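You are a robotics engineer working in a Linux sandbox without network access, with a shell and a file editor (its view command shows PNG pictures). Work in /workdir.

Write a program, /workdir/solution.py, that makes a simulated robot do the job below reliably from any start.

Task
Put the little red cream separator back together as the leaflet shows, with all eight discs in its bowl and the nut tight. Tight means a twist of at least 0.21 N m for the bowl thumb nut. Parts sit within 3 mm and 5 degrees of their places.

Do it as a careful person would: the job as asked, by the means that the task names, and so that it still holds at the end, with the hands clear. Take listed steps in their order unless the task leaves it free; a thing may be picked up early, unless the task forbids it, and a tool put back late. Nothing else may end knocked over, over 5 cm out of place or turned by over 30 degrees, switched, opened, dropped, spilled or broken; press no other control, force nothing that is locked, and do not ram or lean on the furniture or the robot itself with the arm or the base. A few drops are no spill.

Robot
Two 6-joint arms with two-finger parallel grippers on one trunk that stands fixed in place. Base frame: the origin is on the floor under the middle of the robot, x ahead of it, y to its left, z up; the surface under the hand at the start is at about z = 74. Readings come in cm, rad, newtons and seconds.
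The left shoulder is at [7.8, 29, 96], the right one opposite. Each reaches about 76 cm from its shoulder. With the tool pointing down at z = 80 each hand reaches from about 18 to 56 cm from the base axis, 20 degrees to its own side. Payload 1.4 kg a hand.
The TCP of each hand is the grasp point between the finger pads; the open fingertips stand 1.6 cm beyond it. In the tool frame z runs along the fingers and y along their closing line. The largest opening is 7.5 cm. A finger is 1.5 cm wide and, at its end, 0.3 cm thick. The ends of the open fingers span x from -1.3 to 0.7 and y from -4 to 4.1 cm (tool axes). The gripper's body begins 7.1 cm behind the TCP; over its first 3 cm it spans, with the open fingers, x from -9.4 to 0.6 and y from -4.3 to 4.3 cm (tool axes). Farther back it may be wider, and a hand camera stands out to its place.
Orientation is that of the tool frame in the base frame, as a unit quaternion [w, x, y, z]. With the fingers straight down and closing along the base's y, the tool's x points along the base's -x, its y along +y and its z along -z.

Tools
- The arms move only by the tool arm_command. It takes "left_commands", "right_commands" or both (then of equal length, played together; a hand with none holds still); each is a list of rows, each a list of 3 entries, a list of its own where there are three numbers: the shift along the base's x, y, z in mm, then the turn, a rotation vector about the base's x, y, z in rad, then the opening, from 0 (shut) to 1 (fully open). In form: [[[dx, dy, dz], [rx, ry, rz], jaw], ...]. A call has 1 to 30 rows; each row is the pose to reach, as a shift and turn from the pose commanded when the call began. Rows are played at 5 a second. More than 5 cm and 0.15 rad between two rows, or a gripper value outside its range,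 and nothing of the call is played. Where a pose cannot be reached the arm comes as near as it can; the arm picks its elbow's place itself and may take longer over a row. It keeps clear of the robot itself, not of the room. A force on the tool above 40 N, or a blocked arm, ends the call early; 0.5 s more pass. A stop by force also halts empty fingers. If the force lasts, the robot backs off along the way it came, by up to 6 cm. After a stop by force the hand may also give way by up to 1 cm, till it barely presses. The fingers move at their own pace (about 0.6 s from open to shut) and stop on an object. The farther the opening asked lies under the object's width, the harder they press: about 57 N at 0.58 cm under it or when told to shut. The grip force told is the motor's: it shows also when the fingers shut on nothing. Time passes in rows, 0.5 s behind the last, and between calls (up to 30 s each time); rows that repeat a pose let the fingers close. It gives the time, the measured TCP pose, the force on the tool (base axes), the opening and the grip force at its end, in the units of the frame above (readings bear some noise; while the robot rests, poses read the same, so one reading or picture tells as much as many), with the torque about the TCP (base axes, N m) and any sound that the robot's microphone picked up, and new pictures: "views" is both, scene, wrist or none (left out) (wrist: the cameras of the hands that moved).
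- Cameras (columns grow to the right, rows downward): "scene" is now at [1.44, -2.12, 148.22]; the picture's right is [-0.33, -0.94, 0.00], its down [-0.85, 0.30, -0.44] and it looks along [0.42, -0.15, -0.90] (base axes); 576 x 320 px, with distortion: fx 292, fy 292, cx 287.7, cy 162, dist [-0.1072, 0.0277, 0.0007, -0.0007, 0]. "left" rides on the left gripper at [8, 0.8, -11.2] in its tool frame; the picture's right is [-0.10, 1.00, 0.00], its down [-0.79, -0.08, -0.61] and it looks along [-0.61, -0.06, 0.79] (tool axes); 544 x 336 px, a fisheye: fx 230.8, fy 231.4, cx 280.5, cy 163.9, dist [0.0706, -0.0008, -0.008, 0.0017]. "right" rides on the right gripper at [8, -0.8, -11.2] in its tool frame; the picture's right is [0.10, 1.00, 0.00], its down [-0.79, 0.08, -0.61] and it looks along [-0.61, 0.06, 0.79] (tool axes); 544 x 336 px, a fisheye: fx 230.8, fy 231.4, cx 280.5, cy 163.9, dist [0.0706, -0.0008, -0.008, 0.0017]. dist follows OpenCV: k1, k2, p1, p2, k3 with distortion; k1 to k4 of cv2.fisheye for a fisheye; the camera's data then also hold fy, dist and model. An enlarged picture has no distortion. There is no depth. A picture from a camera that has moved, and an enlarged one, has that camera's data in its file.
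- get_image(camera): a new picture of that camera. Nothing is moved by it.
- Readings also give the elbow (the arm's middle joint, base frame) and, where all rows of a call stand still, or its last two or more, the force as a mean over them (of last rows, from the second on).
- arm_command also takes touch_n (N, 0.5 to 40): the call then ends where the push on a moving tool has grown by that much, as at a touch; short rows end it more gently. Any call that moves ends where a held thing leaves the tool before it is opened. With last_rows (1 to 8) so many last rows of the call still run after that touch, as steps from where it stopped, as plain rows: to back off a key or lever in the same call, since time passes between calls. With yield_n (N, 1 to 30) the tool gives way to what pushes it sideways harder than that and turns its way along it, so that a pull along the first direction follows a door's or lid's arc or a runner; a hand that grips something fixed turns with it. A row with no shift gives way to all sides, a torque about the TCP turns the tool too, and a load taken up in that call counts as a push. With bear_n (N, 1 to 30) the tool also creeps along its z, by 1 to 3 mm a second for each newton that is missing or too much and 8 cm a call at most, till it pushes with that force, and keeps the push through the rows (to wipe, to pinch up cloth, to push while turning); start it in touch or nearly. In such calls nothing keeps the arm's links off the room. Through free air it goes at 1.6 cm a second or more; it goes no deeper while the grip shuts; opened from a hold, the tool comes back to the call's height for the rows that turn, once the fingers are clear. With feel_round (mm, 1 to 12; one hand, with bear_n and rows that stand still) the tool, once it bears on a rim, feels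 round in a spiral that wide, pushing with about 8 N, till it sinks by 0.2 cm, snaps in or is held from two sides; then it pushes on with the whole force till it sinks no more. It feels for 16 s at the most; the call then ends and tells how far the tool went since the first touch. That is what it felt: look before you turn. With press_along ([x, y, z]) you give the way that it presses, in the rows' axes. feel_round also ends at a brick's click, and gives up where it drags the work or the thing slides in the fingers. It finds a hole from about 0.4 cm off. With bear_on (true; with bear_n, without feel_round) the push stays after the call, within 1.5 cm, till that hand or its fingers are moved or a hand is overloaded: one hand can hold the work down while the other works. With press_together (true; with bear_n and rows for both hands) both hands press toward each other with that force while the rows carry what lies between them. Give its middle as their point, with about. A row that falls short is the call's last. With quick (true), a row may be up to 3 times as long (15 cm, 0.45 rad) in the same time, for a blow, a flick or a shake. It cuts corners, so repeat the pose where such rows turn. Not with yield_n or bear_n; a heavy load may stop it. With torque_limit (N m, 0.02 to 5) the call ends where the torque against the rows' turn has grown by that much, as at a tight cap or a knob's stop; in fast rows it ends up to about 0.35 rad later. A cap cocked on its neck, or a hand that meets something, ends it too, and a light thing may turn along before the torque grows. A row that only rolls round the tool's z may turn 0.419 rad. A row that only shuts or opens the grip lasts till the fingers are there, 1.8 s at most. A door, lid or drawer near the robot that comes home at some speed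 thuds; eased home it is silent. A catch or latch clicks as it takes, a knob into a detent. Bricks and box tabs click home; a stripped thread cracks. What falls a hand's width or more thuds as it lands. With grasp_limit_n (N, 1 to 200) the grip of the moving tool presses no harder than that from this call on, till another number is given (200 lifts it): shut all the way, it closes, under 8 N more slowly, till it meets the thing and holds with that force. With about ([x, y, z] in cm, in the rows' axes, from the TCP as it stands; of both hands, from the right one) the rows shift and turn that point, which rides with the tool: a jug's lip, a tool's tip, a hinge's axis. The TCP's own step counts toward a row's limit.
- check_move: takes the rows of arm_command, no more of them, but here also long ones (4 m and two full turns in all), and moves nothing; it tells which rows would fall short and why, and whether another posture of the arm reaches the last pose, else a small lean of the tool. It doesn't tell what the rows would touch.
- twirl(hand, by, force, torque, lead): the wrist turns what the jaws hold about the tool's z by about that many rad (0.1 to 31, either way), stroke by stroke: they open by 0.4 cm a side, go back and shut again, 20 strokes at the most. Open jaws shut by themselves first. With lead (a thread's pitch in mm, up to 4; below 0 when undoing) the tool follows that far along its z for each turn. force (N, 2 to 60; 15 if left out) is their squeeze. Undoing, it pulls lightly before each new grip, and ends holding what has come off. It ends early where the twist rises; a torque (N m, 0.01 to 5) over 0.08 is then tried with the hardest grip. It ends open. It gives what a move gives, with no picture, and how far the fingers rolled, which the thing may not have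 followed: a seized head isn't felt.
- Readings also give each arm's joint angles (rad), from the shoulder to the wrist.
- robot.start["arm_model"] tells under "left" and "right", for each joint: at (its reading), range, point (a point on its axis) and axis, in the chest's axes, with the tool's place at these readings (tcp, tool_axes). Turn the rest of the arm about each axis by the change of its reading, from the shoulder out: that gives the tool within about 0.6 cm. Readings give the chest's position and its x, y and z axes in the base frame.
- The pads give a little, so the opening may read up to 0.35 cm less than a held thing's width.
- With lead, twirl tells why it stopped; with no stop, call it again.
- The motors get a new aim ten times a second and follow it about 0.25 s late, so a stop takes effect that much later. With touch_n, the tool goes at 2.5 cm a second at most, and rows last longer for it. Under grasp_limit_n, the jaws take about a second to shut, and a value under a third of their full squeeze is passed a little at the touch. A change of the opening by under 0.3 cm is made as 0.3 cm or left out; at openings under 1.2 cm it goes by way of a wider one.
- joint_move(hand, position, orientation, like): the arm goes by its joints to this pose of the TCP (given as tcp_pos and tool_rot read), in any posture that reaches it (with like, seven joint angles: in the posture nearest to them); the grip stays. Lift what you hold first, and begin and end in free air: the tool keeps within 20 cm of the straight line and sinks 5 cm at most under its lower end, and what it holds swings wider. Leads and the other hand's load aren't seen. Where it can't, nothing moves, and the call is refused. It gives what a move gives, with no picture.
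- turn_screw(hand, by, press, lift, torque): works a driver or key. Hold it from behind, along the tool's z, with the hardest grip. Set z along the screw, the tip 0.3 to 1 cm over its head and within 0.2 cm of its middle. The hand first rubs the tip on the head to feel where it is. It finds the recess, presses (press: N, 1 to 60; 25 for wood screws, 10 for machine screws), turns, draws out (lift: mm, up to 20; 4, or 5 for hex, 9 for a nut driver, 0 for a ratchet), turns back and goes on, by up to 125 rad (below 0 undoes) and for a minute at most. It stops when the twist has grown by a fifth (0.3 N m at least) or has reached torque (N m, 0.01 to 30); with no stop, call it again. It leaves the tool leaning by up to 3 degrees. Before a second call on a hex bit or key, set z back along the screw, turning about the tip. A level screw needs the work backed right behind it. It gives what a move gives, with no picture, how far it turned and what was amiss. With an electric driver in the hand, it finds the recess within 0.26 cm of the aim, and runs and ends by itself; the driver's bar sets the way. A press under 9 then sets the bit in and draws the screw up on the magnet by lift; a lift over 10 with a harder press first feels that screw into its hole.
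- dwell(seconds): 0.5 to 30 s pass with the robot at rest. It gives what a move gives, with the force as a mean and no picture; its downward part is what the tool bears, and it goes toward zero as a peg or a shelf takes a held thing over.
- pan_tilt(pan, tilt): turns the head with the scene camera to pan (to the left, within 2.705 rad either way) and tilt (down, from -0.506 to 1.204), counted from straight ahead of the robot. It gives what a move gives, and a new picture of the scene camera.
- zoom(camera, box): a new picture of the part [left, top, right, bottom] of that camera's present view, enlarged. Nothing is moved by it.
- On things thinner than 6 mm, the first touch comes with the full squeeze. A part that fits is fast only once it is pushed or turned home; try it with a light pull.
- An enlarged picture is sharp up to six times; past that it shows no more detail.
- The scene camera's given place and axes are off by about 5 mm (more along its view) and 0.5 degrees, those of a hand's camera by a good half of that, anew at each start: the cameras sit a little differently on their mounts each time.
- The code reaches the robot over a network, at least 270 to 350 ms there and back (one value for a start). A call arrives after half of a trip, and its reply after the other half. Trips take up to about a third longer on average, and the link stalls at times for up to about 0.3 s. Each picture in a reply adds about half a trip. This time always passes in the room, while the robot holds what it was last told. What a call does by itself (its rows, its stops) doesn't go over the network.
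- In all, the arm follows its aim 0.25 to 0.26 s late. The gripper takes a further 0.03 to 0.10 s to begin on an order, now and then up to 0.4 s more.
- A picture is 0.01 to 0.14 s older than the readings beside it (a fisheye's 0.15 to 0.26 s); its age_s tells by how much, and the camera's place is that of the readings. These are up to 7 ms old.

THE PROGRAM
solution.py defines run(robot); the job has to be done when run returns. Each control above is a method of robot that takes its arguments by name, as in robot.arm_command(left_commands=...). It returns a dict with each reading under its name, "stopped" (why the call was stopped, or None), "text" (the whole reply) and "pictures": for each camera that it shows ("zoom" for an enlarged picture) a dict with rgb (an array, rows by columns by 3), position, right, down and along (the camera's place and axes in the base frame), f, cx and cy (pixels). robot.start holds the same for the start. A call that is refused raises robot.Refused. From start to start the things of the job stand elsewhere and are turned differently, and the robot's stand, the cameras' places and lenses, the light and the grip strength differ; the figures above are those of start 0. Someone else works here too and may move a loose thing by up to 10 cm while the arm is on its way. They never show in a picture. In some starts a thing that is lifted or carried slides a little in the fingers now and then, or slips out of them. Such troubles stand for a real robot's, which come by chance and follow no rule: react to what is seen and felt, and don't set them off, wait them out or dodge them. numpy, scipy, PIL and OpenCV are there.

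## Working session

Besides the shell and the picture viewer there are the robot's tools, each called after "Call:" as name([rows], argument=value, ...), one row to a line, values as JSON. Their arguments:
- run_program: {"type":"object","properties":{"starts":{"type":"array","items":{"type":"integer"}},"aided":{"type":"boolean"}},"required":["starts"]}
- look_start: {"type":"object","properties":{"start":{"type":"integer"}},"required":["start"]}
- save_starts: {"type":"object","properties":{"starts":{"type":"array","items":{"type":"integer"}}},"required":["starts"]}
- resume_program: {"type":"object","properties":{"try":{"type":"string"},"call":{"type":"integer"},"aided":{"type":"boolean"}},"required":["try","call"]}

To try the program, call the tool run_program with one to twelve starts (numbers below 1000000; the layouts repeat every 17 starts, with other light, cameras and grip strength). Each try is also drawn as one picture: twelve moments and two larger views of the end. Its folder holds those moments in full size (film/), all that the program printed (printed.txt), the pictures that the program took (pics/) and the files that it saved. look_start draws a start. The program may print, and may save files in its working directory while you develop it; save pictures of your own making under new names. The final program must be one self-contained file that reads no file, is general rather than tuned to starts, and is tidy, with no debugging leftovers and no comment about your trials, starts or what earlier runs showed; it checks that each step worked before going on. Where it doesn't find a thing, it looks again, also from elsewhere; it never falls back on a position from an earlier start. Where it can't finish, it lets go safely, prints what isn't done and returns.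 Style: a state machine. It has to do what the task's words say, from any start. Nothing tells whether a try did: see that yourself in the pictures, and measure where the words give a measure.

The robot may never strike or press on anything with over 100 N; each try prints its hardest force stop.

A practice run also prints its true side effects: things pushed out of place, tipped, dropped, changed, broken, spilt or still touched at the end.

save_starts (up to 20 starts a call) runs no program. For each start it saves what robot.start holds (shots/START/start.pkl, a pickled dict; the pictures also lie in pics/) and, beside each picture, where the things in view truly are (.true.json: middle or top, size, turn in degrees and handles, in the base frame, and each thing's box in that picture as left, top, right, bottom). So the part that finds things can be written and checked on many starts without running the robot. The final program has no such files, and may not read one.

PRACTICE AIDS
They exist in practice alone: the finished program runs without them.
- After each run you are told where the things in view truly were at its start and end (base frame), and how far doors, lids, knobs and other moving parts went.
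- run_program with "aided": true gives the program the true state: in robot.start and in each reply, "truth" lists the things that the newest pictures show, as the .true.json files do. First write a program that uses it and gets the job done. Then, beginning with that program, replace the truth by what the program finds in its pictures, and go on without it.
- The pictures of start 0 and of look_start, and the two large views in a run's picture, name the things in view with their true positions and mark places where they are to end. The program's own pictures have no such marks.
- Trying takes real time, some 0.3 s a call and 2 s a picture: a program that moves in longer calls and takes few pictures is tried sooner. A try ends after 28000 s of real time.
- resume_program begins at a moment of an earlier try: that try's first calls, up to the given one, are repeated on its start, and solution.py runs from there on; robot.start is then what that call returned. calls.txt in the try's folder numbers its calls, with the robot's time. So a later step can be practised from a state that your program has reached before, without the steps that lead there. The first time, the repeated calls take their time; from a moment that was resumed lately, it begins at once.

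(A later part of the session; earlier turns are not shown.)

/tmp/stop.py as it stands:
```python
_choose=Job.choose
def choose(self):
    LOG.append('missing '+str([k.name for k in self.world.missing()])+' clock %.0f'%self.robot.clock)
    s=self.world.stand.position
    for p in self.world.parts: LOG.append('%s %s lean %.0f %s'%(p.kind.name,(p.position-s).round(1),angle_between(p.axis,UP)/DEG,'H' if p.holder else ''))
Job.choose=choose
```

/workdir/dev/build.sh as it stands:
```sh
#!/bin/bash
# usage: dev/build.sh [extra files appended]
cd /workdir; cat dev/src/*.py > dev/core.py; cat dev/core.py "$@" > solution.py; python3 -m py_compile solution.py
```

```bash
cd /workdir; dev/build.sh dev/dbg.py /tmp/stop.py; cat dev/dbg.py; cat dev/x11.py
```

```text
# ---- dev harness
import pickle, time, zlib, base64, traceback, io
np.set_printoptions(precision=2,suppress=True,linewidth=200)
class Counter:
    def __init__(s,robot,n=0): s._r=robot; s.n=n; s.start=robot.start; s.Refused=robot.Refused; s.clock=0
    def __getattr__(s,name):
        f=getattr(s._r,name)
        def g(**k):
            r=f(**k); REC.append((s.n+1,name,k,{a:b for a,b in r.items() if a!='pictures'})); s.n+=1; s.clock=r.get('clock',s.clock); s.truth=r.get('truth')
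            if 'sound' in r.get('text','').lower() or 'heard' in r.get('text','').lower(): LOG.append(f"   [{s.n}] SOUND "+' | '.join(l for l in r['text'].split('\n') if 'sound' in l.lower() or 'heard' in l.lower())[:200])
            if r.get('stopped') and 'by as much as was asked' not in r['stopped']: LOG.append(f"   [{s.n}] STOP "+str(r['stopped'])[:200])
            return r
        return g
LOG=[]; REC=[]
def fmt(x):
    if isinstance(x,Fit): return 'fit(%.2f/%d %s %s)'%(x.support,x.count,x.twist[:3].round(2),(x.twist[3:]/DEG).round(1))
    if isinstance(x,np.ndarray) and x.shape==(6,): return '%s %s'%(x[:3].round(2),(x[3:]/DEG).round(1))
    if isinstance(x,(list,tuple)): return ' '.join(fmt(y) for y in x)
    if isinstance(x,float): return '%.2f'%x
    return str(x)
TRUE_NAME={'thumb nut':'nut','float':'float','tank':'tank','plug':'plug'}
def truth_text(job,truth,what):
    if not truth or job.part is None: return ''
    if isinstance(truth,dict): truth=sum([v if isinstance(v,list) else [v] for v in truth.values()],[])
    if job.part.kind is NUT and not job.load: return ' '+' '.join('%s%s t%s y%s'%(t['name'][5:],np.array(t['centre']),t.get('tilt'),t.get('yaw')) for t in truth if isinstance(t,dict) and t.get('name') in('bowl base','bowl hood'))
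    body=job.held if job.load else job.part; name=job.part.kind.name
    c=[t for t in truth if isinstance(t,dict) and TRUE_NAME.get(name,name) in t.get('name','') and 'centre' in t and (name!='float' or 'chamber' not in t['name'])]
    if not c: return ''
    t=min(c,key=lambda t:np.linalg.norm(np.array(t['centre'])-body.middle))
    return ' T%s t%s y%s'%((np.array(t['centre'])-body.middle).round(2),t.get('tilt'),t.get('yaw'))+(' z%s'%t.get('foot_top_z') if what=='verify' else '')
def note(job,*what):
    n=job.robot.n; items=[]; tail=''
    for x in what:
        if isinstance(x,Picture):
            a=x.source if isinstance(x.source,Arm) else None
            d=dict(rgb=x.rgb,T=x.T.copy(),f=x.focal,c=x.centre,lens=x.lens,k=x.k,what=what[0],parts=[(p.kind.name,p.T.copy(),p.holder is not None) for p in job.world.parts],held=(job.part.kind.name,job.held.T) if job.load else None,tool=a.tool if a else None,width=a.width if a else None)
            d['rgb']=cv2.imencode('.png',x.rgb)[1].tobytes(); d['truth']=job.robot.__dict__.get('truth')
            pickle.dump(d,open(f'p{n:04d}.pkl','wb')); tail=truth_text(job,d['truth'],what[0])
        else: items.append(fmt(x))
    a=job.arm
    if a is not None and what[0] in('descend','closed','lifted','inserted','twist'): items.append('F%s g%.0f'%(np.array(a.reply[a.side+'_force']).round(0),a.reply.get(a.side+'_grip_force',0))+(' L'+fmt(a.lead) if what[0]=='lifted' and job.part.kind is TANK else ''))
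    LOG.append(f"  [{n} {job.robot.clock:.0f}s] "+' '.join(items)+tail)
Job.note=note
def statics():
    S={'k'+k.name:k for k in KINDS}; S.update({'p'+k.name:k.pieces for k in KINDS}); S.update({'s%d'%i:s for i,s in enumerate(STEPS)}); S.update(LEAFLET=LEAFLET,PEG=PEG,BARS=BARS,SOCKET=SOCKET,ringshape=RING.shape)
    S.update({'c'+n:v for n,v in globals().items() if isinstance(v,type) and n in('Job','World','Belief','Head','Arm','Part','Body','Plan','Kinematics','Calibration','Picture','Grip')}); return S
def freeze(job):
    S={id(v):k for k,v in statics().items()}; S[id(job.robot)]='robot'
    class P(pickle.Pickler):
        def persistent_id(s,o):
            if isinstance(o,Picture): return 'view' if o is job.world.head.view else 'none'
            if isinstance(o,np.ndarray) and o.dtype==np.uint8 and o.ndim==3: return 'img%d,%d'%o.shape[:2]
            return S.get(id(o))
    b=io.BytesIO(); v=job.world.head.view; pickle.dump(None if v is None else dict(position=v.T[:3,3],right=v.T[:3,0],down=v.T[:3,1],along=v.T[:3,2],f=v.focal[0],fy=v.focal[1],cx=v.centre[0],cy=v.centre[1],model=v.lens,dist=v.k),b); P(b).dump(job); return zlib.compress(b.getvalue())
def thaw(blob,robot):
    b=io.BytesIO(zlib.decompress(blob)); v=pickle.load(b); S=statics(); S['robot']=robot; S['none']=None
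    if v: S['view']=Picture({**v,'rgb':np.zeros((320,576,3),np.uint8)})
    class U(pickle.Unpickler):
        def persistent_load(s,k): return np.zeros((*map(int,k[3:].split(',')),3),np.uint8) if k.startswith('img') else S[k]
    job=U(b).load()
    if v: S['view'].source=job.world.head
    return job
_route=route
def route(world,arm,goal,load=None):
    legs=_route(world,arm,goal,load); tips=np.vstack([finger_points(arm.width)]+([load.points()] if load else [])); j=arm.trajectory(legs) if DEEP else None
    if DEEP:
        T=arm.calibration.true_poses(j,0.0); g=np.minimum(hand_clearance(world,arm,T,arm.width),clearance(world,apply_all(T,tips)))
        if g.min()<min(g[0],g[-1],1.5)-.4: LOG.append('   ROUTE gap %.1f (ends %.1f %.1f)'%(g.min(),g[0],g[-1]))
    return legs
CAP=11800; RESUME=None; STOP_AT=None; HOOK=None; DEEP=True
def last_look(job):
    if not job.robot.start.get('truth'): return
    for tilt in (.38,.5,.7):
        p=job.world.stand.position; r=job.robot.pan_tilt(pan=float(np.arctan2(p[1],p[0])),tilt=tilt); t=r.get('truth') or []
        if isinstance(t,dict): t=sum([v if isinstance(v,list) else [v] for v in t.values()],[])
        LOG.append('END '+'; '.join('%s %s t%s y%s'%(x['name'],x['centre'],x.get('tilt'),x.get('yaw')) for x in t if isinstance(x,dict) and 'centre' in x and ('disc' not in x['name'] or level_distance(np.array(x['centre']),p)>1)))
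def run(robot):
    if RESUME:
        n,name,blob=RESUME; robot=Counter(robot,n); job=thaw(base64.b64decode(blob),robot); state=getattr(job,name)
    else:
        robot=Counter(robot); job=Job(robot); state=job.survey
    t0=time.time(); end='done'
    try:
        if HOOK: state=HOOK(job,state)
        while state:
            name=state.__name__; k=len(STEPS)-len(job.steps)
            if name in('choose','insert','tighten','release','verify','grasp','align','aim','brace','reach_nut','screw','recover','back_off','look_around'): open(f's{robot.n:04d}_{k}-{name}.bin','wb').write(freeze(job))
            if time.time()-t0>CAP: end='TIMECAP'; break
            if name=='choose' and STOP_AT is not None and k>=STOP_AT: end='stopped'; break
            if name=='approach' and job.plan: LOG.append(f"== step {k} {job.step.kind.name} {job.arm.side} cost {job.plan.cost:.1f}{'' if job.plan.to_seat else ' RELAY'} tilt {angle_between(job.plan.hold[:3,2],-UP)/DEG:.0f} at {job.part.position}")
            elif name not in('choose','grasp','lift','carry','align','aim','insert','release','verify','next_step'): LOG.append('-> '+name)
            try: state=state()
            except Slipped: state=job.recover
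            except (Blocked,robot.Refused) as e:
                state=job.back_off if job.steps else None
                LOG.append('   BLOCKED '+repr(e)[:200]+' '+traceback.format_exc().split(', in ')[-1].split()[0]+(' lead '+fmt(twist_to(job.arm.read,job.arm.commanded))+' | '.join(l for l in job.arm.reply['text'].split('\n') if 'reach' in l)[:200] if job.arm else ''))
            except Failure as f: end='FAILURE '+str(f); LOG.append(end); state=job.give_up(f)
            open('log.txt','w').write('\n'.join(LOG)+'\n')
        last_look(job)
    except Exception: end='CRASH '+traceback.format_exc()[-700:]
    pickle.dump((({a:b for a,b in robot.start.items() if a!='pictures'}),REC),open('rec.pkl','wb'))
    LOG.append(end); open('log.txt','w').write('\n'.join(LOG)+'\n')
    print(end,'| step',len(STEPS)-len(job.steps),'setbacks',sum('setback' in l for l in LOG),'real %.0f s'%(time.time()-t0))
def where(job):
    t=job.robot.start['truth']
    if isinstance(t,dict): t=sum([v if isinstance(v,list) else [v] for v in t.values()],[])
    c=np.array([x for x in t if 'stand' in x['name']][0]['centre'][:2])
    S={0:(41,-10),1:(50,-.7),2:(45,-10.4),3:(40,-17.5),4:(46,-10),7:(46,-20),8:(40.5,-15),9:(41,-20),13:(45,-5),14:(51,-15),16:(51,-5)}
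    return min(S,key=lambda k:np.linalg.norm(c-S[k]))
DROPS={0:[9],1:[1],2:[10,16],3:[15],4:[14],7:[11],8:[9,17],9:[12],13:[13]}; SHIFT={4:5}
SKIP={1:1,9:2,10:1,11:2,12:1,16:1}
def HOOK(job,state):
    L=where(job); LOG.append(f'layout {L}'); drops=list(DROPS.get(L,[])); done=[]; real=Job.carry; give_up=Job.give_up; shift=[SHIFT.get(L)]
    def carry(self):
        k=len(STEPS)-len(self.steps); arm=self.arm
        if k==shift[0]:
            shift[0]=None; LOG.append('INJECT tower shift')
            for p in self.world.tower: p.T=pose((3,-6,0))@p.T
        if k not in drops or not self.plan.to_seat: return real(self)
        drops.remove(k); done.append(k)
        legs=route(self.world,arm,self.seat_for(self.plan.target,self.clear_height())@inverse(self.load.T),self.load)
        poses=arm.kinematics.forward(arm.trajectory(legs))[0]; poses=motion(arm.lead,poses[:,:3,3])@poses
        far=level_distance(poses[:,:3,3],poses[0,:3,3]); n=min(int(np.argmax(far>2.0)),25); P=list(poses[:n+3])
        rows=[[(10*t[:3]).tolist(),t[3:].tolist(),0.0 if i<n-2 else min((arm.width+1.5)/7.5,1)] for i,T in enumerate(P) for t in [twist_to(arm.commanded,T)]]
        arm.take_readings(self.robot.arm_command(**{arm.side+'_commands':rows})); arm.commanded=P[-1]; arm.set_opening(0,2)
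        LOG.append(f'INJECT drop at {self.held.position} width {arm.width}')
        raise Slipped
    def skip(self,reason):
        k=len(STEPS)-len(self.steps); steps=self.steps; give_up(self,reason); last_look(self)
        if k in done and k in SKIP:
            LOG.append('SKIP'); del self.steps[:SKIP[k]]; self.setbacks,self.failed_plans,self.grip_higher,self.turned,self.load=0,[],0.0,None,None; self.world.doubts=[]
            return self.choose
    Job.carry=carry; Job.give_up=skip
    return state
```

Call:
run_program(starts=[34,35,36,37,38,41,42,43,45,47,48,50], aided=true)

```text
start 34: the program ran to its end; ended at 40 s after 11 calls; force stops 0; side effects: none; picture: runs/028_start34/film.png
truly, at the start (base frame, cm): separator stand middle [41.0, -10.0, 79.4], turned -90.0 degrees; bowl base middle [49.5, 3.0, 80.0], turned -90.0 degrees; bowl ring middle [50.0, 11.5, 76.1], turned -90.0 degrees; cone disc middle [27.0, 3.5, 76.7], turned -90.0 degrees; cone disc middle [27.0, 11.5, 76.7], turned -90.0 degrees; cone disc middle [27.0, 19.5, 76.7], turned -90.0 degrees; cone disc middle [27.0, 27.5, 76.7], turned -90.0 degrees; cone disc middle [34.5, 3.5, 76.7], turned -90.0 degrees; cone disc middle [34.5, 11.5, 76.7], turned -90.0 degrees; cone disc middle [34.5, 19.5, 76.7], turned -90.0 degrees; cone disc middle [34.5, 27.5, 76.7], turned -90.0 degrees; dividing disc middle [42.2, 11.5, 77.2], turned -90.0 degrees; bowl hood middle [48.5, 29.8, 77.9], turned -52.0 degrees; skim milk spout middle [28.5, -28.0, 77.5], turned -90.0 degrees; cream spout middle [40.5, -28.0, 77.0], turned -90.0 degrees; float chamber middle [25.1, -46.7, 77.0], turned -132.0 degrees
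truly, at the end (base frame, cm): separator stand middle [41.0, -10.0, 79.4], turned -90.0 degrees; bowl base middle [49.5, 3.0, 80.0], turned -90.0 degrees; bowl ring middle [50.0, 11.5, 76.1], turned -90.0 degrees; cone disc middle [27.0, 3.5, 76.7], turned -90.0 degrees; cone disc middle [27.0, 11.5, 76.7], turned -90.0 degrees; cone disc middle [27.0, 19.5, 76.7], turned -90.0 degrees; cone disc middle [27.0, 27.5, 76.7], turned -90.0 degrees; cone disc middle [34.5, 3.5, 76.7], turned -90.0 degrees; cone disc middle [34.5, 11.5, 76.7], turned -90.0 degrees; cone disc middle [34.5, 19.5, 76.7], turned -90.0 degrees; cone disc middle [34.5, 27.5, 76.7], turned -90.0 degrees; dividing disc middle [42.2, 11.5, 77.2], turned -90.0 degrees; bowl hood middle [48.5, 29.8, 77.9], turned -52.0 degrees; skim milk spout middle [28.5, -28.0, 77.5], turned -90.0 degrees; cream spout middle [40.5, -28.0, 77.0], turned -90.0 degrees; float chamber middle [25.1, -46.7, 77.0], turned -132.0 degrees
done | step 0 setbacks 0 real 154 s

start 35: the program ran to its end; ended at 49 s after 11 calls; force stops 0; side effects: none; picture: runs/028_start35/film.png
truly, at the start (base frame, cm): separator stand middle [49.7, -0.8, 79.4], turned -89.0 degrees; bowl base middle [57.9, 12.4, 80.0], turned -89.0 degrees; bowl ring middle [58.3, 20.9, 76.1], turned -89.0 degrees; cone disc middle [35.4, 12.5, 76.7], turned -89.0 degrees; cone disc middle [35.3, 20.5, 76.7], turned -89.0 degrees; cone disc middle [35.1, 28.5, 76.7], turned -89.0 degrees; cone disc middle [35.0, 36.5, 76.7], turned -89.0 degrees; cone disc middle [42.9, 12.6, 76.7], turned -89.0 degrees; cone disc middle [42.8, 20.6, 76.7], turned -89.0 degrees; cone disc middle [42.6, 28.6, 76.7], turned -89.0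 degrees; cone disc middle [42.5, 36.6, 76.7], turned -89.0 degrees; dividing disc middle [50.5, 20.8, 77.2], turned -89.0 degrees; bowl hood middle [58.5, 33.4, 77.9], turned -79.0 degrees; skim milk spout middle [37.5, -19.0, 77.5], turned -89.0 degrees; cream spout middle [49.5, -18.8, 77.0], turned -89.0 degrees; float chamber middle [34.0, -43.7, 77.0], turned 33.0 degrees
truly, at the end (base frame, cm): separator stand middle [49.7, -0.8, 79.4], turned -89.0 degrees; bowl base middle [57.9, 12.4, 80.0], turned -89.0 degrees; bowl ring middle [58.3, 20.9, 76.1], turned -89.0 degrees; cone disc middle [35.4, 12.5, 76.7], turned -89.0 degrees; cone disc middle [35.3, 20.5, 76.7], turned -89.0 degrees; cone disc middle [35.1, 28.5, 76.7], turned -89.0 degrees; cone disc middle [35.0, 36.5, 76.7], turned -89.0 degrees; cone disc middle [42.9, 12.6, 76.7], turned -89.0 degrees; cone disc middle [42.8, 20.6, 76.7], turned -89.0 degrees; cone disc middle [42.6, 28.6, 76.7], turned -89.0 degrees; cone disc middle [42.5, 36.6, 76.7], turned -89.0 degrees; dividing disc middle [50.5, 20.8, 77.2], turned -89.0 degrees; bowl hood middle [58.5, 33.4, 77.9], turned -79.0 degrees; skim milk spout middle [37.5, -19.0, 77.5], turned -89.0 degrees; cream spout middle [49.5, -18.8, 77.0], turned -89.0 degrees; float chamber middle [34.0, -43.7, 77.0], turned 33.0 degrees
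done | step 0 setbacks 0 real 185 s

start 36: the program ran to its end; ended at 48 s after 11 calls; force stops 0; side effects: none; picture: runs/028_start36/film.png
truly, at the start (base frame, cm): separator stand middle [44.9, -10.5, 79.4], turned -90.0 degrees; bowl base middle [53.5, 2.5, 80.0], turned -90.0 degrees; bowl ring middle [54.0, 11.0, 76.1], turned -90.0 degrees; cone disc middle [31.0, 3.1, 76.7], turned -90.0 degrees; cone disc middle [31.0, 11.1, 76.7], turned -90.0 degrees; cone disc middle [31.1, 19.1, 76.7], turned -90.0 degrees; cone disc middle [31.1, 27.1, 76.7], turned -90.0 degrees; cone disc middle [38.5, 3.0, 76.7], turned -90.0 degrees; cone disc middle [38.5, 11.0, 76.7], turned -90.0 degrees; cone disc middle [38.6, 19.0, 76.7], turned -90.0 degrees; cone disc middle [38.6, 27.0, 76.7], turned -90.0 degrees; dividing disc middle [46.2, 11.0, 77.2], turned -90.0 degrees; bowl hood middle [60.1, 21.4, 77.7], turned -163.0 degrees; skim milk spout middle [32.3, -28.5, 77.5], turned -90.0 degrees; cream spout middle [44.3, -28.6, 77.0], turned -90.0 degrees; float chamber middle [30.0, -49.8, 77.0], turned -36.0 degrees
truly, at the end (base frame, cm): separator stand middle [44.9, -10.5, 79.4], turned -90.0 degrees; bowl base middle [53.5, 2.5, 80.0], turned -90.0 degrees; bowl ring middle [54.0, 11.0, 76.1], turned -90.0 degrees; cone disc middle [31.0, 3.1, 76.7], turned -90.0 degrees; cone disc middle [31.0, 11.1, 76.7], turned -90.0 degrees; cone disc middle [31.1, 19.1, 76.7], turned -90.0 degrees; cone disc middle [31.1, 27.1, 76.7], turned -90.0 degrees; cone disc middle [38.5, 3.0, 76.7], turned -90.0 degrees; cone disc middle [38.5, 11.0, 76.7], turned -90.0 degrees; cone disc middle [38.6, 19.0, 76.7], turned -90.0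 degrees; cone disc middle [38.6, 27.0, 76.7], turned -90.0 degrees; dividing disc middle [46.2, 11.0, 77.2], turned -90.0 degrees; bowl hood middle [60.1, 21.4, 77.7], turned -163.0 degrees; skim milk spout middle [32.3, -28.5, 77.5], turned -90.0 degrees; cream spout middle [44.3, -28.6, 77.0], turned -90.0 degrees; float chamber middle [30.0, -49.8, 77.0], turned -36.0 degrees
done | step 0 setbacks 0 real 201 s

start 37: the program ran to its end; ended at 49 s after 11 calls; force stops 0; side effects: none; picture: runs/028_start37/film.png
truly, at the start (base frame, cm): separator stand middle [40.0, -17.5, 79.4], turned -89.0 degrees; bowl base middle [48.3, -4.4, 80.0], turned -89.0 degrees; bowl ring middle [48.7, 4.1, 76.1], turned -89.0 degrees; cone disc middle [25.8, -4.2, 76.7], turned -89.0 degrees; cone disc middle [25.7, 3.8, 76.7], turned -89.0 degrees; cone disc middle [25.6, 11.8, 76.7], turned -89.0 degrees; cone disc middle [25.5, 19.8, 76.7], turned -89.0 degrees; cone disc middle [33.3, -4.1, 76.7], turned -89.0 degrees; cone disc middle [33.2, 3.9, 76.7], turned -89.0 degrees; cone disc middle [33.1, 11.9, 76.7], turned -89.0 degrees; cone disc middle [33.0, 19.9, 76.7], turned -89.0 degrees; dividing disc middle [40.9, 4.0, 77.2], turned -89.0 degrees; bowl hood middle [54.4, 20.7, 77.8], turned -180.0 degrees; skim milk spout middle [27.7, -35.7, 77.5], turned -89.0 degrees; cream spout middle [39.7, -35.5, 77.0], turned -89.0 degrees; float chamber middle [27.5, -56.8, 77.0], turned -104.0 degrees
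truly, at the end (base frame, cm): separator stand middle [40.0, -17.5, 79.4], turned -89.0 degrees; bowl base middle [48.3, -4.4, 80.0], turned -89.0 degrees; bowl ring middle [48.7, 4.1, 76.1], turned -89.0 degrees; cone disc middle [25.8, -4.2, 76.7], turned -89.0 degrees; cone disc middle [25.7, 3.8, 76.7], turned -89.0 degrees; cone disc middle [25.6, 11.8, 76.7], turned -89.0 degrees; cone disc middle [25.5, 19.8, 76.7], turned -89.0 degrees; cone disc middle [33.3, -4.1, 76.7], turned -89.0 degrees; cone disc middle [33.2, 3.9, 76.7], turned -89.0 degrees; cone disc middle [33.1, 11.9, 76.7], turned -89.0 degrees; cone disc middle [33.0, 19.9, 76.7], turned -89.0 degrees; dividing disc middle [40.9, 4.0, 77.2], turned -89.0 degrees; bowl hood middle [54.4, 20.7, 77.8], turned -180.0 degrees; skim milk spout middle [27.7, -35.7, 77.5], turned -89.0 degrees; cream spout middle [39.7, -35.5, 77.0], turned -89.0 degrees; float chamber middle [27.5, -56.8, 77.0], turned -104.0 degrees
done | step 0 setbacks 0 real 206 s

start 38: the program ran to its end; ended at 39 s after 11 calls; force stops 0; side effects: none; picture: runs/028_start38/film.png
truly, at the start (base frame, cm): separator stand middle [46.0, -10.0, 79.4], turned -90.0 degrees; bowl base middle [54.5, 3.0, 80.0], turned -90.0 degrees; bowl ring middle [55.0, 11.5, 76.1], turned -90.0 degrees; cone disc middle [32.0, 3.5, 76.7], turned -90.0 degrees; cone disc middle [32.0, 11.5, 76.7], turned -90.0 degrees; cone disc middle [32.0, 19.5, 76.7], turned -90.0 degrees; cone disc middle [32.0, 27.5, 76.7], turned -90.0 degrees; cone disc middle [39.5, 3.5, 76.7], turned -90.0 degrees; cone disc middle [39.5, 11.5, 76.7], turned -90.0 degrees; cone disc middle [39.5, 19.5, 76.7], turned -90.0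 degrees; cone disc middle [39.5, 27.5, 76.7], turned -90.0 degrees; dividing disc middle [47.2, 11.5, 77.2], turned -90.0 degrees; bowl hood middle [50.8, 30.3, 77.9], turned -15.0 degrees; skim milk spout middle [33.5, -28.1, 77.5], turned -90.0 degrees; cream spout middle [45.5, -28.1, 77.0], turned -90.0 degrees; float chamber middle [31.8, -47.6, 77.0], turned -5.0 degrees
truly, at the end (base frame, cm): separator stand middle [46.0, -10.0, 79.4], turned -90.0 degrees; bowl base middle [54.5, 3.0, 80.0], turned -90.0 degrees; bowl ring middle [55.0, 11.5, 76.1], turned -90.0 degrees; cone disc middle [32.0, 3.5, 76.7], turned -90.0 degrees; cone disc middle [32.0, 11.5, 76.7], turned -90.0 degrees; cone disc middle [32.0, 19.5, 76.7], turned -90.0 degrees; cone disc middle [32.0, 27.5, 76.7], turned -90.0 degrees; cone disc middle [39.5, 3.5, 76.7], turned -90.0 degrees; cone disc middle [39.5, 11.5, 76.7], turned -90.0 degrees; cone disc middle [39.5, 19.5, 76.7], turned -90.0 degrees; cone disc middle [39.5, 27.5, 76.7], turned -90.0 degrees; dividing disc middle [47.2, 11.5, 77.2], turned -90.0 degrees; bowl hood middle [50.8, 30.3, 77.9], turned -15.0 degrees; skim milk spout middle [33.5, -28.1, 77.5], turned -90.0 degrees; cream spout middle [45.5, -28.1, 77.0], turned -90.0 degrees; float chamber middle [31.8, -47.6, 77.0], turned -5.0 degrees
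done | step 0 setbacks 0 real 167 s

start 41: the program ran to its end; ended at 45 s after 11 calls; force stops 0; side effects: none; picture: runs/028_start41/film.png
truly, at the start (base frame, cm): separator stand middle [46.0, -20.0, 79.4], turned -90.0 degrees; bowl base middle [57.4, -7.0, 79.8], turned -94.0 degrees; bowl ring middle [55.0, 1.5, 76.1], turned -90.0 degrees; cone disc middle [32.0, -6.5, 76.7], turned -90.0 degrees; cone disc middle [32.0, 1.5, 76.7], turned -90.0 degrees; cone disc middle [32.0, 9.5, 76.7], turned -90.0 degrees; cone disc middle [32.0, 17.5, 76.7], turned -90.0 degrees; cone disc middle [39.5, -6.5, 76.7], turned -90.0 degrees; cone disc middle [39.5, 1.5, 76.7], turned -90.0 degrees; cone disc middle [39.5, 9.5, 76.7], turned -90.0 degrees; cone disc middle [39.5, 17.5, 76.7], turned -90.0 degrees; dividing disc middle [47.2, 1.5, 77.2], turned -90.0 degrees; bowl hood middle [56.5, 12.2, 77.9], turned 117.0 degrees; skim milk spout middle [33.5, -38.1, 77.5], turned -90.0 degrees; cream spout middle [45.5, -38.1, 77.0], turned -90.0 degrees; float chamber middle [32.0, -65.7, 77.0], turned 152.0 degrees
truly, at the end (base frame, cm): separator stand middle [46.0, -20.0, 79.4], turned -90.0 degrees; bowl base middle [57.4, -7.0, 79.8], turned -94.0 degrees; bowl ring middle [55.0, 1.5, 76.1], turned -90.0 degrees; cone disc middle [32.0, -6.5, 76.7], turned -90.0 degrees; cone disc middle [32.0, 1.5, 76.7], turned -90.0 degrees; cone disc middle [32.0, 9.5, 76.7], turned -90.0 degrees; cone disc middle [32.0, 17.5, 76.7], turned -90.0 degrees; cone disc middle [39.5, -6.5, 76.7], turned -90.0 degrees; cone disc middle [39.5, 1.5, 76.7], turned -90.0 degrees; cone disc middle [39.5, 9.5, 76.7], turned -90.0 degrees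; cone disc middle [39.5, 17.5, 76.7], turned -90.0 degrees; dividing disc middle [47.2, 1.5, 77.2], turned -90.0 degrees; bowl hood middle [56.5, 12.2, 77.9], turned 117.0 degrees; skim milk spout middle [33.5, -38.1, 77.5], turned -90.0 degrees; cream spout middle [45.5, -38.1, 77.0], turned -90.0 degrees; float chamber middle [32.0, -65.7, 77.0], turned 152.0 degrees
done | step 0 setbacks 0 real 197 s

start 42: the program ran to its end; ended at 38 s after 11 calls; force stops 0; side effects: none; picture: runs/028_start42/film.png
truly, at the start (base frame, cm): separator stand middle [40.3, -14.6, 79.4], turned -88.0 degrees; bowl base middle [42.8, -0.6, 79.8], turned 91.0 degrees; bowl ring middle [48.7, 7.1, 76.1], turned -88.0 degrees; cone disc middle [25.9, -1.6, 76.7], turned -88.0 degrees; cone disc middle [25.7, 6.4, 76.7], turned -88.0 degrees; cone disc middle [25.4, 14.4, 76.7], turned -88.0 degrees; cone disc middle [25.2, 22.4, 76.7], turned -88.0 degrees; cone disc middle [33.4, -1.3, 76.7], turned -88.0 degrees; cone disc middle [33.2, 6.6, 76.7], turned -88.0 degrees; cone disc middle [32.9, 14.6, 76.7], turned -88.0 degrees; cone disc middle [32.7, 22.6, 76.7], turned -88.0 degrees; dividing disc middle [40.9, 6.9, 77.2], turned -88.0 degrees; bowl hood middle [51.3, 16.2, 77.9], turned 178.0 degrees; skim milk spout middle [28.4, -33.1, 77.5], turned -88.0 degrees; cream spout middle [40.4, -32.7, 77.0], turned -88.0 degrees; float chamber middle [29.1, -56.7, 77.0], turned 81.0 degrees
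truly, at the end (base frame, cm): separator stand middle [40.3, -14.6, 79.4], turned -88.0 degrees; bowl base middle [42.8, -0.6, 79.8], turned 91.0 degrees; bowl ring middle [48.7, 7.1, 76.1], turned -88.0 degrees; cone disc middle [25.9, -1.6, 76.7], turned -88.0 degrees; cone disc middle [25.7, 6.4, 76.7], turned -88.0 degrees; cone disc middle [25.4, 14.4, 76.7], turned -88.0 degrees; cone disc middle [25.2, 22.4, 76.7], turned -88.0 degrees; cone disc middle [33.4, -1.3, 76.7], turned -88.0 degrees; cone disc middle [33.2, 6.6, 76.7], turned -88.0 degrees; cone disc middle [32.9, 14.6, 76.7], turned -88.0 degrees; cone disc middle [32.7, 22.6, 76.7], turned -88.0 degrees; dividing disc middle [40.9, 6.9, 77.2], turned -88.0 degrees; bowl hood middle [51.3, 16.2, 77.9], turned 178.0 degrees; skim milk spout middle [28.4, -33.1, 77.5], turned -88.0 degrees; cream spout middle [40.4, -32.7, 77.0], turned -88.0 degrees; float chamber middle [29.1, -56.7, 77.0], turned 81.0 degrees
done | step 0 setbacks 0 real 146 s

start 43: the program ran to its end; ended at 46 s after 11 calls; force stops 0; side effects: none; picture: runs/028_start43/film.png
truly, at the start (base frame, cm): separator stand middle [41.0, -20.0, 79.4], turned -90.0 degrees; bowl base middle [49.5, -7.0, 80.0], turned -90.0 degrees; bowl ring middle [50.0, 1.5, 76.1], turned -90.0 degrees; cone disc middle [27.0, -6.5, 76.7], turned -90.0 degrees; cone disc middle [27.0, 1.5, 76.7], turned -90.0 degrees; cone disc middle [27.0, 9.5, 76.7], turned -90.0 degrees; cone disc middle [27.0, 17.5, 76.7], turned -90.0 degrees; cone disc middle [34.5, -6.5, 76.7], turned -90.0 degrees; cone disc middle [34.5, 1.5, 76.7], turned -90.0 degrees; cone disc middle [34.5, 9.5, 76.7], turned -90.0 degrees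; cone disc middle [34.5, 17.5, 76.7], turned -90.0 degrees; dividing disc middle [42.2, 1.5, 77.2], turned -90.0 degrees; bowl hood middle [49.8, 15.4, 77.9], turned 11.0 degrees; skim milk spout middle [28.5, -38.0, 77.5], turned -90.0 degrees; cream spout middle [40.5, -38.0, 77.0], turned -90.0 degrees; float chamber middle [28.1, -66.4, 76.8], turned -1.0 degrees
truly, at the end (base frame, cm): separator stand middle [41.0, -20.0, 79.4], turned -90.0 degrees; bowl base middle [49.5, -7.0, 80.0], turned -90.0 degrees; bowl ring middle [50.0, 1.5, 76.1], turned -90.0 degrees; cone disc middle [27.0, -6.5, 76.7], turned -90.0 degrees; cone disc middle [27.0, 1.5, 76.7], turned -90.0 degrees; cone disc middle [27.0, 9.5, 76.7], turned -90.0 degrees; cone disc middle [27.0, 17.5, 76.7], turned -90.0 degrees; cone disc middle [34.5, -6.5, 76.7], turned -90.0 degrees; cone disc middle [34.5, 1.5, 76.7], turned -90.0 degrees; cone disc middle [34.5, 9.5, 76.7], turned -90.0 degrees; cone disc middle [34.5, 17.5, 76.7], turned -90.0 degrees; dividing disc middle [42.2, 1.5, 77.2], turned -90.0 degrees; bowl hood middle [49.8, 15.4, 77.9], turned 11.0 degrees; skim milk spout middle [28.5, -38.0, 77.5], turned -90.0 degrees; cream spout middle [40.5, -38.0, 77.0], turned -90.0 degrees; float chamber middle [28.1, -66.4, 76.8], turned -1.0 degrees
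done | step 0 setbacks 0 real 191 s

start 45: the program ran to its end; ended at 36 s after 11 calls; force stops 0; side effects: none; picture: runs/028_start45/film.png
truly, at the start (base frame, cm): separator stand middle [50.1, -0.6, 79.4], turned -90.0 degrees; bowl base middle [58.5, 12.5, 80.0], turned -90.0 degrees; bowl ring middle [59.0, 21.0, 76.1], turned -90.0 degrees; cone disc middle [36.0, 12.8, 76.7], turned -90.0 degrees; cone disc middle [36.0, 20.8, 76.7], turned -90.0 degrees; cone disc middle [35.9, 28.8, 76.7], turned -90.0 degrees; cone disc middle [35.9, 36.8, 76.7], turned -90.0 degrees; cone disc middle [43.5, 12.9, 76.7], turned -90.0 degrees; cone disc middle [43.5, 20.9, 76.7], turned -90.0 degrees; cone disc middle [43.4, 28.9, 76.7], turned -90.0 degrees; cone disc middle [43.4, 36.9, 76.7], turned -90.0 degrees; dividing disc middle [51.2, 20.9, 77.2], turned -90.0 degrees; bowl hood middle [63.1, 34.1, 77.9], turned 81.0 degrees; skim milk spout middle [37.7, -18.7, 77.5], turned -90.0 degrees; cream spout middle [49.7, -18.6, 77.0], turned -90.0 degrees; float chamber middle [34.3, -41.1, 77.0], turned 168.0 degrees
truly, at the end (base frame, cm): separator stand middle [50.1, -0.6, 79.4], turned -90.0 degrees; bowl base middle [58.5, 12.5, 80.0], turned -90.0 degrees; bowl ring middle [59.0, 21.0, 76.1], turned -90.0 degrees; cone disc middle [36.0, 12.8, 76.7], turned -90.0 degrees; cone disc middle [36.0, 20.8, 76.7], turned -90.0 degrees; cone disc middle [35.9, 28.8, 76.7], turned -90.0 degrees; cone disc middle [35.9, 36.8, 76.7], turned -90.0 degrees; cone disc middle [43.5, 12.9, 76.7], turned -90.0 degrees; cone disc middle [43.5, 20.9, 76.7], turned -90.0 degrees; cone disc middle [43.4, 28.9, 76.7], turned -90.0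 degrees; cone disc middle [43.4, 36.9, 76.7], turned -90.0 degrees; dividing disc middle [51.2, 20.9, 77.2], turned -90.0 degrees; bowl hood middle [63.1, 34.1, 77.9], turned 81.0 degrees; skim milk spout middle [37.7, -18.7, 77.5], turned -90.0 degrees; cream spout middle [49.7, -18.6, 77.0], turned -90.0 degrees; float chamber middle [34.3, -41.1, 77.0], turned 168.0 degrees
done | step 0 setbacks 0 real 149 s

start 47: the program ran to its end; ended at 38 s after 11 calls; force stops 0; side effects: none; picture: runs/028_start47/film.png
truly, at the start (base frame, cm): separator stand middle [45.4, -5.1, 79.4], turned -90.0 degrees; bowl base middle [54.0, 7.8, 80.0], turned -90.0 degrees; bowl ring middle [54.6, 16.3, 76.1], turned -90.0 degrees; cone disc middle [31.6, 8.5, 76.7], turned -90.0 degrees; cone disc middle [31.6, 16.5, 76.7], turned -90.0 degrees; cone disc middle [31.7, 24.5, 76.7], turned -90.0 degrees; cone disc middle [31.7, 32.5, 76.7], turned -90.0 degrees; cone disc middle [39.1, 8.4, 76.7], turned -90.0 degrees; cone disc middle [39.1, 16.4, 76.7], turned -90.0 degrees; cone disc middle [39.2, 24.4, 76.7], turned -90.0 degrees; cone disc middle [39.2, 32.4, 76.7], turned -90.0 degrees; dividing disc middle [46.8, 16.3, 77.2], turned -90.0 degrees; bowl hood middle [59.1, 31.4, 77.9], turned 123.0 degrees; skim milk spout middle [32.8, -23.1, 77.5], turned -90.0 degrees; cream spout middle [44.8, -23.2, 77.0], turned -90.0 degrees; float chamber middle [31.6, -45.1, 77.0], turned 180.0 degrees
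truly, at the end (base frame, cm): separator stand middle [45.4, -5.1, 79.4], turned -90.0 degrees; bowl base middle [54.0, 7.8, 80.0], turned -90.0 degrees; bowl ring middle [54.6, 16.3, 76.1], turned -90.0 degrees; cone disc middle [31.6, 8.5, 76.7], turned -90.0 degrees; cone disc middle [31.6, 16.5, 76.7], turned -90.0 degrees; cone disc middle [31.7, 24.5, 76.7], turned -90.0 degrees; cone disc middle [31.7, 32.5, 76.7], turned -90.0 degrees; cone disc middle [39.1, 8.4, 76.7], turned -90.0 degrees; cone disc middle [39.1, 16.4, 76.7], turned -90.0 degrees; cone disc middle [39.2, 24.4, 76.7], turned -90.0 degrees; cone disc middle [39.2, 32.4, 76.7], turned -90.0 degrees; dividing disc middle [46.8, 16.3, 77.2], turned -90.0 degrees; bowl hood middle [59.1, 31.4, 77.9], turned 123.0 degrees; skim milk spout middle [32.8, -23.1, 77.5], turned -90.0 degrees; cream spout middle [44.8, -23.2, 77.0], turned -90.0 degrees; float chamber middle [31.6, -45.1, 77.0], turned 180.0 degrees
done | step 0 setbacks 0 real 147 s

start 48: the program ran to its end; ended at 48 s after 11 calls; force stops 0; side effects: none; picture: runs/028_start48/film.png
truly, at the start (base frame, cm): separator stand middle [51.0, -15.0, 79.4], turned -90.0 degrees; bowl base middle [52.7, -1.4, 79.8], turned 90.0 degrees; bowl ring middle [60.0, 6.5, 76.1], turned -90.0 degrees; cone disc middle [37.0, -1.5, 76.7], turned -90.0 degrees; cone disc middle [37.0, 6.5, 76.7], turned -90.0 degrees; cone disc middle [37.0, 14.5, 76.7], turned -90.0 degrees; cone disc middle [37.0, 22.5, 76.7], turned -90.0 degrees; cone disc middle [44.5, -1.5, 76.7], turned -90.0 degrees; cone disc middle [44.5, 6.5, 76.7], turned -90.0 degrees; cone disc middle [44.5, 14.5, 76.7], turned -90.0 degrees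; cone disc middle [44.5, 22.5, 76.7], turned -90.0 degrees; dividing disc middle [52.2, 6.5, 77.2], turned -90.0 degrees; bowl hood middle [56.2, 14.6, 77.9], turned 85.0 degrees; skim milk spout middle [38.5, -33.0, 77.5], turned -90.0 degrees; cream spout middle [50.5, -33.0, 77.0], turned -90.0 degrees; float chamber middle [38.4, -57.7, 77.0], turned 91.0 degrees
truly, at the end (base frame, cm): separator stand middle [51.0, -15.0, 79.4], turned -90.0 degrees; bowl base middle [52.7, -1.4, 79.8], turned 90.0 degrees; bowl ring middle [60.0, 6.5, 76.1], turned -90.0 degrees; cone disc middle [37.0, -1.5, 76.7], turned -90.0 degrees; cone disc middle [37.0, 6.5, 76.7], turned -90.0 degrees; cone disc middle [37.0, 14.5, 76.7], turned -90.0 degrees; cone disc middle [37.0, 22.5, 76.7], turned -90.0 degrees; cone disc middle [44.5, -1.5, 76.7], turned -90.0 degrees; cone disc middle [44.5, 6.5, 76.7], turned -90.0 degrees; cone disc middle [44.5, 14.5, 76.7], turned -90.0 degrees; cone disc middle [44.5, 22.5, 76.7], turned -90.0 degrees; dividing disc middle [52.2, 6.5, 77.2], turned -90.0 degrees; bowl hood middle [56.2, 14.6, 77.9], turned 85.0 degrees; skim milk spout middle [38.5, -33.0, 77.5], turned -90.0 degrees; cream spout middle [50.5, -33.0, 77.0], turned -90.0 degrees; float chamber middle [38.4, -57.7, 77.0], turned 91.0 degrees
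done | step 0 setbacks 0 real 204 s

start 50: the program ran to its end; ended at 47 s after 11 calls; force stops 0; side effects: none; picture: runs/028_start50/film.png
truly, at the start (base frame, cm): separator stand middle [51.0, -5.0, 79.4], turned -90.0 degrees; bowl base middle [55.2, 7.8, 79.8], turned -126.0 degrees; bowl ring middle [60.0, 16.5, 76.1], turned -90.0 degrees; cone disc middle [37.0, 8.5, 76.7], turned -90.0 degrees; cone disc middle [37.0, 16.5, 76.7], turned -90.0 degrees; cone disc middle [37.0, 24.5, 76.7], turned -90.0 degrees; cone disc middle [37.0, 32.5, 76.7], turned -90.0 degrees; cone disc middle [44.5, 8.5, 76.7], turned -90.0 degrees; cone disc middle [44.5, 16.5, 76.7], turned -90.0 degrees; cone disc middle [44.5, 24.5, 76.7], turned -90.0 degrees; cone disc middle [44.5, 32.5, 76.7], turned -90.0 degrees; dividing disc middle [52.2, 16.5, 77.2], turned -90.0 degrees; bowl hood middle [65.9, 28.6, 77.8], turned -150.0 degrees; skim milk spout middle [38.5, -23.1, 77.5], turned -90.0 degrees; cream spout middle [50.5, -23.1, 77.0], turned -90.0 degrees; float chamber middle [36.2, -42.8, 77.0], turned -25.0 degrees
truly, at the end (base frame, cm): separator stand middle [51.0, -5.0, 79.4], turned -90.0 degrees; bowl base middle [55.2, 7.8, 79.8], turned -126.0 degrees; bowl ring middle [60.0, 16.5, 76.1], turned -90.0 degrees; cone disc middle [37.0, 8.5, 76.7], turned -90.0 degrees; cone disc middle [37.0, 16.5, 76.7], turned -90.0 degrees; cone disc middle [37.0, 24.5, 76.7], turned -90.0 degrees; cone disc middle [37.0, 32.5, 76.7], turned -90.0 degrees; cone disc middle [44.5, 8.5, 76.7], turned -90.0 degrees; cone disc middle [44.5, 16.5, 76.7], turned -90.0 degrees; cone disc middle [44.5, 24.5, 76.7], turned -90.0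 degrees; cone disc middle [44.5, 32.5, 76.7], turned -90.0 degrees; dividing disc middle [52.2, 16.5, 77.2], turned -90.0 degrees; bowl hood middle [65.9, 28.6, 77.8], turned -150.0 degrees; skim milk spout middle [38.5, -23.1, 77.5], turned -90.0 degrees; cream spout middle [50.5, -23.1, 77.0], turned -90.0 degrees; float chamber middle [36.2, -42.8, 77.0], turned -25.0 degrees
done | step 0 setbacks 0 real 212 s
```

```bash
cd /workdir; python3 - <<'E'
import glob,re,collections
for f in sorted(glob.glob('runs/028_start*/log.txt')):
    L=open(f).read().split('\n')
    m=[l for l in L if l.startswith('missing')]
    ps=[l for l in L if ' lean ' in l]
    print(f[5:16],m,len(ps))
    out=[]
    for l in ps:
        n=l.split(' [')[0]
        if n in('disc','cone disc'): continue
        out.append(re.sub(r'\s+',' ',l.replace(' lean 0','')))
    print('    ','; '.join(out))
E
```

```text
028_start34 ['missing [] clock 11'] 20
     stand [0. 0. 0.] ; cream spout [ -0.5 -15. 0. ] ; skim milk spout [-12.5 -15. 0. ] ; float chamber [-15.8 -36.7 0. ] ; thumb nut [-1. 38. 0.] ; dividing disc [ 1.1 21.6 1.2] H; bowl ring [ 9. 21.6 1. ] H; bowl base [ 8.6 13.1 -0. ] ; plug [ 10.1 -22.5 0. ] H; bowl hood [ 7.4 40. 0. ] ; float [12. -0.5 0. ] ; tank [ 3.8 -38.6 0. ] 
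028_start35 ['missing [] clock 10'] 20
     stand [0. 0. 0.] ; cream spout [ -0.3 -15.1 0. ] ; skim milk spout [-12.3 -15.2 0. ] ; plug [ 10.4 -22.5 0. ] H; dividing disc [ 0.9 21.6 1.2] H; thumb nut [-1.2 36.6 -0. ] ; bowl ring [ 8.7 21.7 1. ] H; bowl base [ 8.5 13.2 0. ] ; bowl hood [ 9. 34.3 0. ] ; float [ 10.2 -12.9 0. ] ; float chamber [-16. -43. 0.] ; tank [ 4.5 -44.2 1.3] lean 12 
028_start36 ['missing [] clock 11'] 20
     stand [0. 0. 0.] ; cream spout [ -0.6 -15. -0. ] ; skim milk spout [-12.6 -15. 0. ] ; dividing disc [ 1.3 21.6 1.2] H; thumb nut [ 2.8 38.7 0. ] ; float chamber [-15. -39.3 0. ] ; bowl base [ 8.7 13. 0. ] ; bowl ring [ 9.1 21.5 1. ] H; plug [ 9.9 -22.5 0. ] H; tank [ 4.1 -36.3 0. ] ; float [ 9.9 -13. 0. ] ; bowl hood [14.3 32.1 -0. ] lean 18 
028_start37 ['missing [] clock 10'] 20
     stand [0. 0. 0.] ; cream spout [ -0.4 -15. 0. ] ; skim milk spout [-12.4 -15.1 0. ] ; dividing disc [ 1. 21.5 1.2] H; float chamber [-12.7 -39.3 0. ] ; thumb nut [-0. 31.9 0. ] ; plug [ 10.2 -22.4 0. ] H; bowl base [ 8.5 13.1 -0. ] ; bowl ring [ 8.9 21.6 1. ] H; tank [ 4.5 -41.6 0. ] ; float [ 10.1 -12.9 0. ] ; bowl hood [13.8 38.2 -0.1] lean 18 
028_start38 ['missing [] clock 9'] 20
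     stand [0. 0. 0.] ; cream spout [ -0.5 -15. 0. ] ; skim milk spout [-12.5 -15. 0. ] ; bowl ring [ 9. 21.5 1. ] H; float chamber [-14.2 -37.6 0. ] ; thumb nut [ 1. 32.7 0. ] ; dividing disc [ 1.2 21.5 1.2] H; plug [ 10. -22.5 0. ] H; bowl base [ 8.6 13. -0. ] ; float [ 10. -13. 0.] ; bowl hood [ 4.8 40.4 0. ] ; tank [ 4.3 -36.4 0. ] 
028_start41 ['missing [] clock 10'] 20
     stand [0. 0. 0.] ; cream spout [ -0.6 -15. 0. ] ; skim milk spout [-12.6 -15. 0. ] ; dividing disc [ 1.3 21.6 1.2] H; thumb nut [ 2.7 38.6 0. ] ; bowl ring [ 9.1 21.5 1. ] H; plug [ 10. -22.7 -0. ] H; bowl base [11.5 13. -0. ] ; bowl hood [10.7 32.3 0. ] ; float [ 10. -13.1 0. ] ; tank [ 4.2 -36.5 0. ] ; float chamber [-14.3 -45.2 0.1] lean 11 
028_start42 ['missing [] clock 11'] 20
     stand [0. 0. 0.] ; cream spout [ 0. -15. -0.] ; skim milk spout [-12. -15.4 -0. ] ; thumb nut [-1.3 28. 0. ] ; dividing disc [ 0.4 21.6 1.2] H; float chamber [-11. -42. 0.] ; plug [ 10.8 -22.1 0. ] H; bowl base [ 2.4 14.1 -0. ] ; bowl hood [10.8 31. 0. ] ; bowl ring [ 8.3 21.9 1. ] H; float [ 10.5 -12.6 0. ] ; tank [ 6.6 -42.6 0. ] 
028_start43 ['missing [] clock 11'] 20
     stand [0. 0. 0.] ; cream spout [ -0.7 -15. 0. ] ; skim milk spout [-12.7 -14.9 0. ] ; dividing disc [ 1.5 21.5 1.2] H; thumb nut [-0.6 30.9 0. ] ; plug [ 9.8 -22.8 0. ] H; bowl ring [ 9.3 21.4 1. ] H; bowl base [ 8.8 12.9 -0. ] ; bowl hood [ 9.2 35.4 0. ] ; float [ 9.9 -13.2 0. ] ; tank [ 2.6 -40.6 0. ] ; float chamber [-13.6 -45.8 0.1] lean 9 
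028_start45 ['missing [] clock 9'] 20
     stand [0. 0. 0.] ; cream spout [ -0.4 -15. -0. ] ; skim milk spout [-12.4 -15.1 0. ] ; float chamber [-15.8 -40.6 0. ] ; plug [ 10.3 -22.5 0. ] H; thumb nut [ 0.7 35.5 0. ] ; dividing disc [ 1. 21.6 1.2] H; bowl ring [ 8.9 21.7 1. ] H; bowl base [ 8.6 13.2 0. ] ; bowl hood [12.9 34.9 0. ] ; float [ 10.1 -12.9 0. ] ; tank [ 2.1 -38.7 0. ] 
028_start47 ['missing [] clock 11'] 20
     stand [0. 0. 0.] ; cream spout [ -0.6 -15. 0. ] ; skim milk spout [-12.6 -15. 0. ] ; float chamber [-13.7 -40.1 0. ] ; dividing disc [ 1.3 21.5 1.2] H; thumb nut [ 2.5 40. 0. ] ; plug [ 10. -22.6 0. ] H; bowl base [ 8.7 13. -0. ] ; bowl ring [ 9.1 21.5 1. ] H; bowl hood [13.6 36.7 0. ] ; float [ 10. -13.1 0. ] ; tank [ 3.3 -39.5 0. ] 
028_start48 ['missing [] clock 9'] 20
     stand [0. 0. 0.] ; skim milk spout [-12.5 -15.1 0. ] ; cream spout [ -0.5 -15. 0. ] ; dividing disc [ 1.1 21.6 1.2] H; float chamber [-12.6 -42.8 0. ] ; bowl ring [ 9. 21.6 1. ] H; plug [ 10.1 -22.6 0. ] H; thumb nut [-0.8 40.1 0. ] ; bowl base [ 1.7 13.6 -0. ] ; bowl hood [ 5.1 29.7 0. ] ; float [ 10. -13. 0.] ; tank [ 3.1 -44.7 1. ] lean 10 
028_start50 ['missing [] clock 8'] 20
     stand [0. 0. 0.] ; cream spout [ -0.6 -15.1 0. ] ; skim milk spout [-12.6 -15. 0. ] ; plug [ 10. -22.6 0. ] H; float chamber [-15. -37.8 0. ] ; thumb nut [ 1.2 30.5 0. ] ; dividing disc [ 1.3 21.5 1.2] H; bowl ring [ 9.1 21.5 1. ] H; float [ 9.9 -13.1 0. ] ; bowl base [ 4.2 12.8 -0. ] ; tank [ 3.2 -45.6 1. ] lean 9 ; bowl hood [14.3 33.6 -0.2] lean 18 
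```

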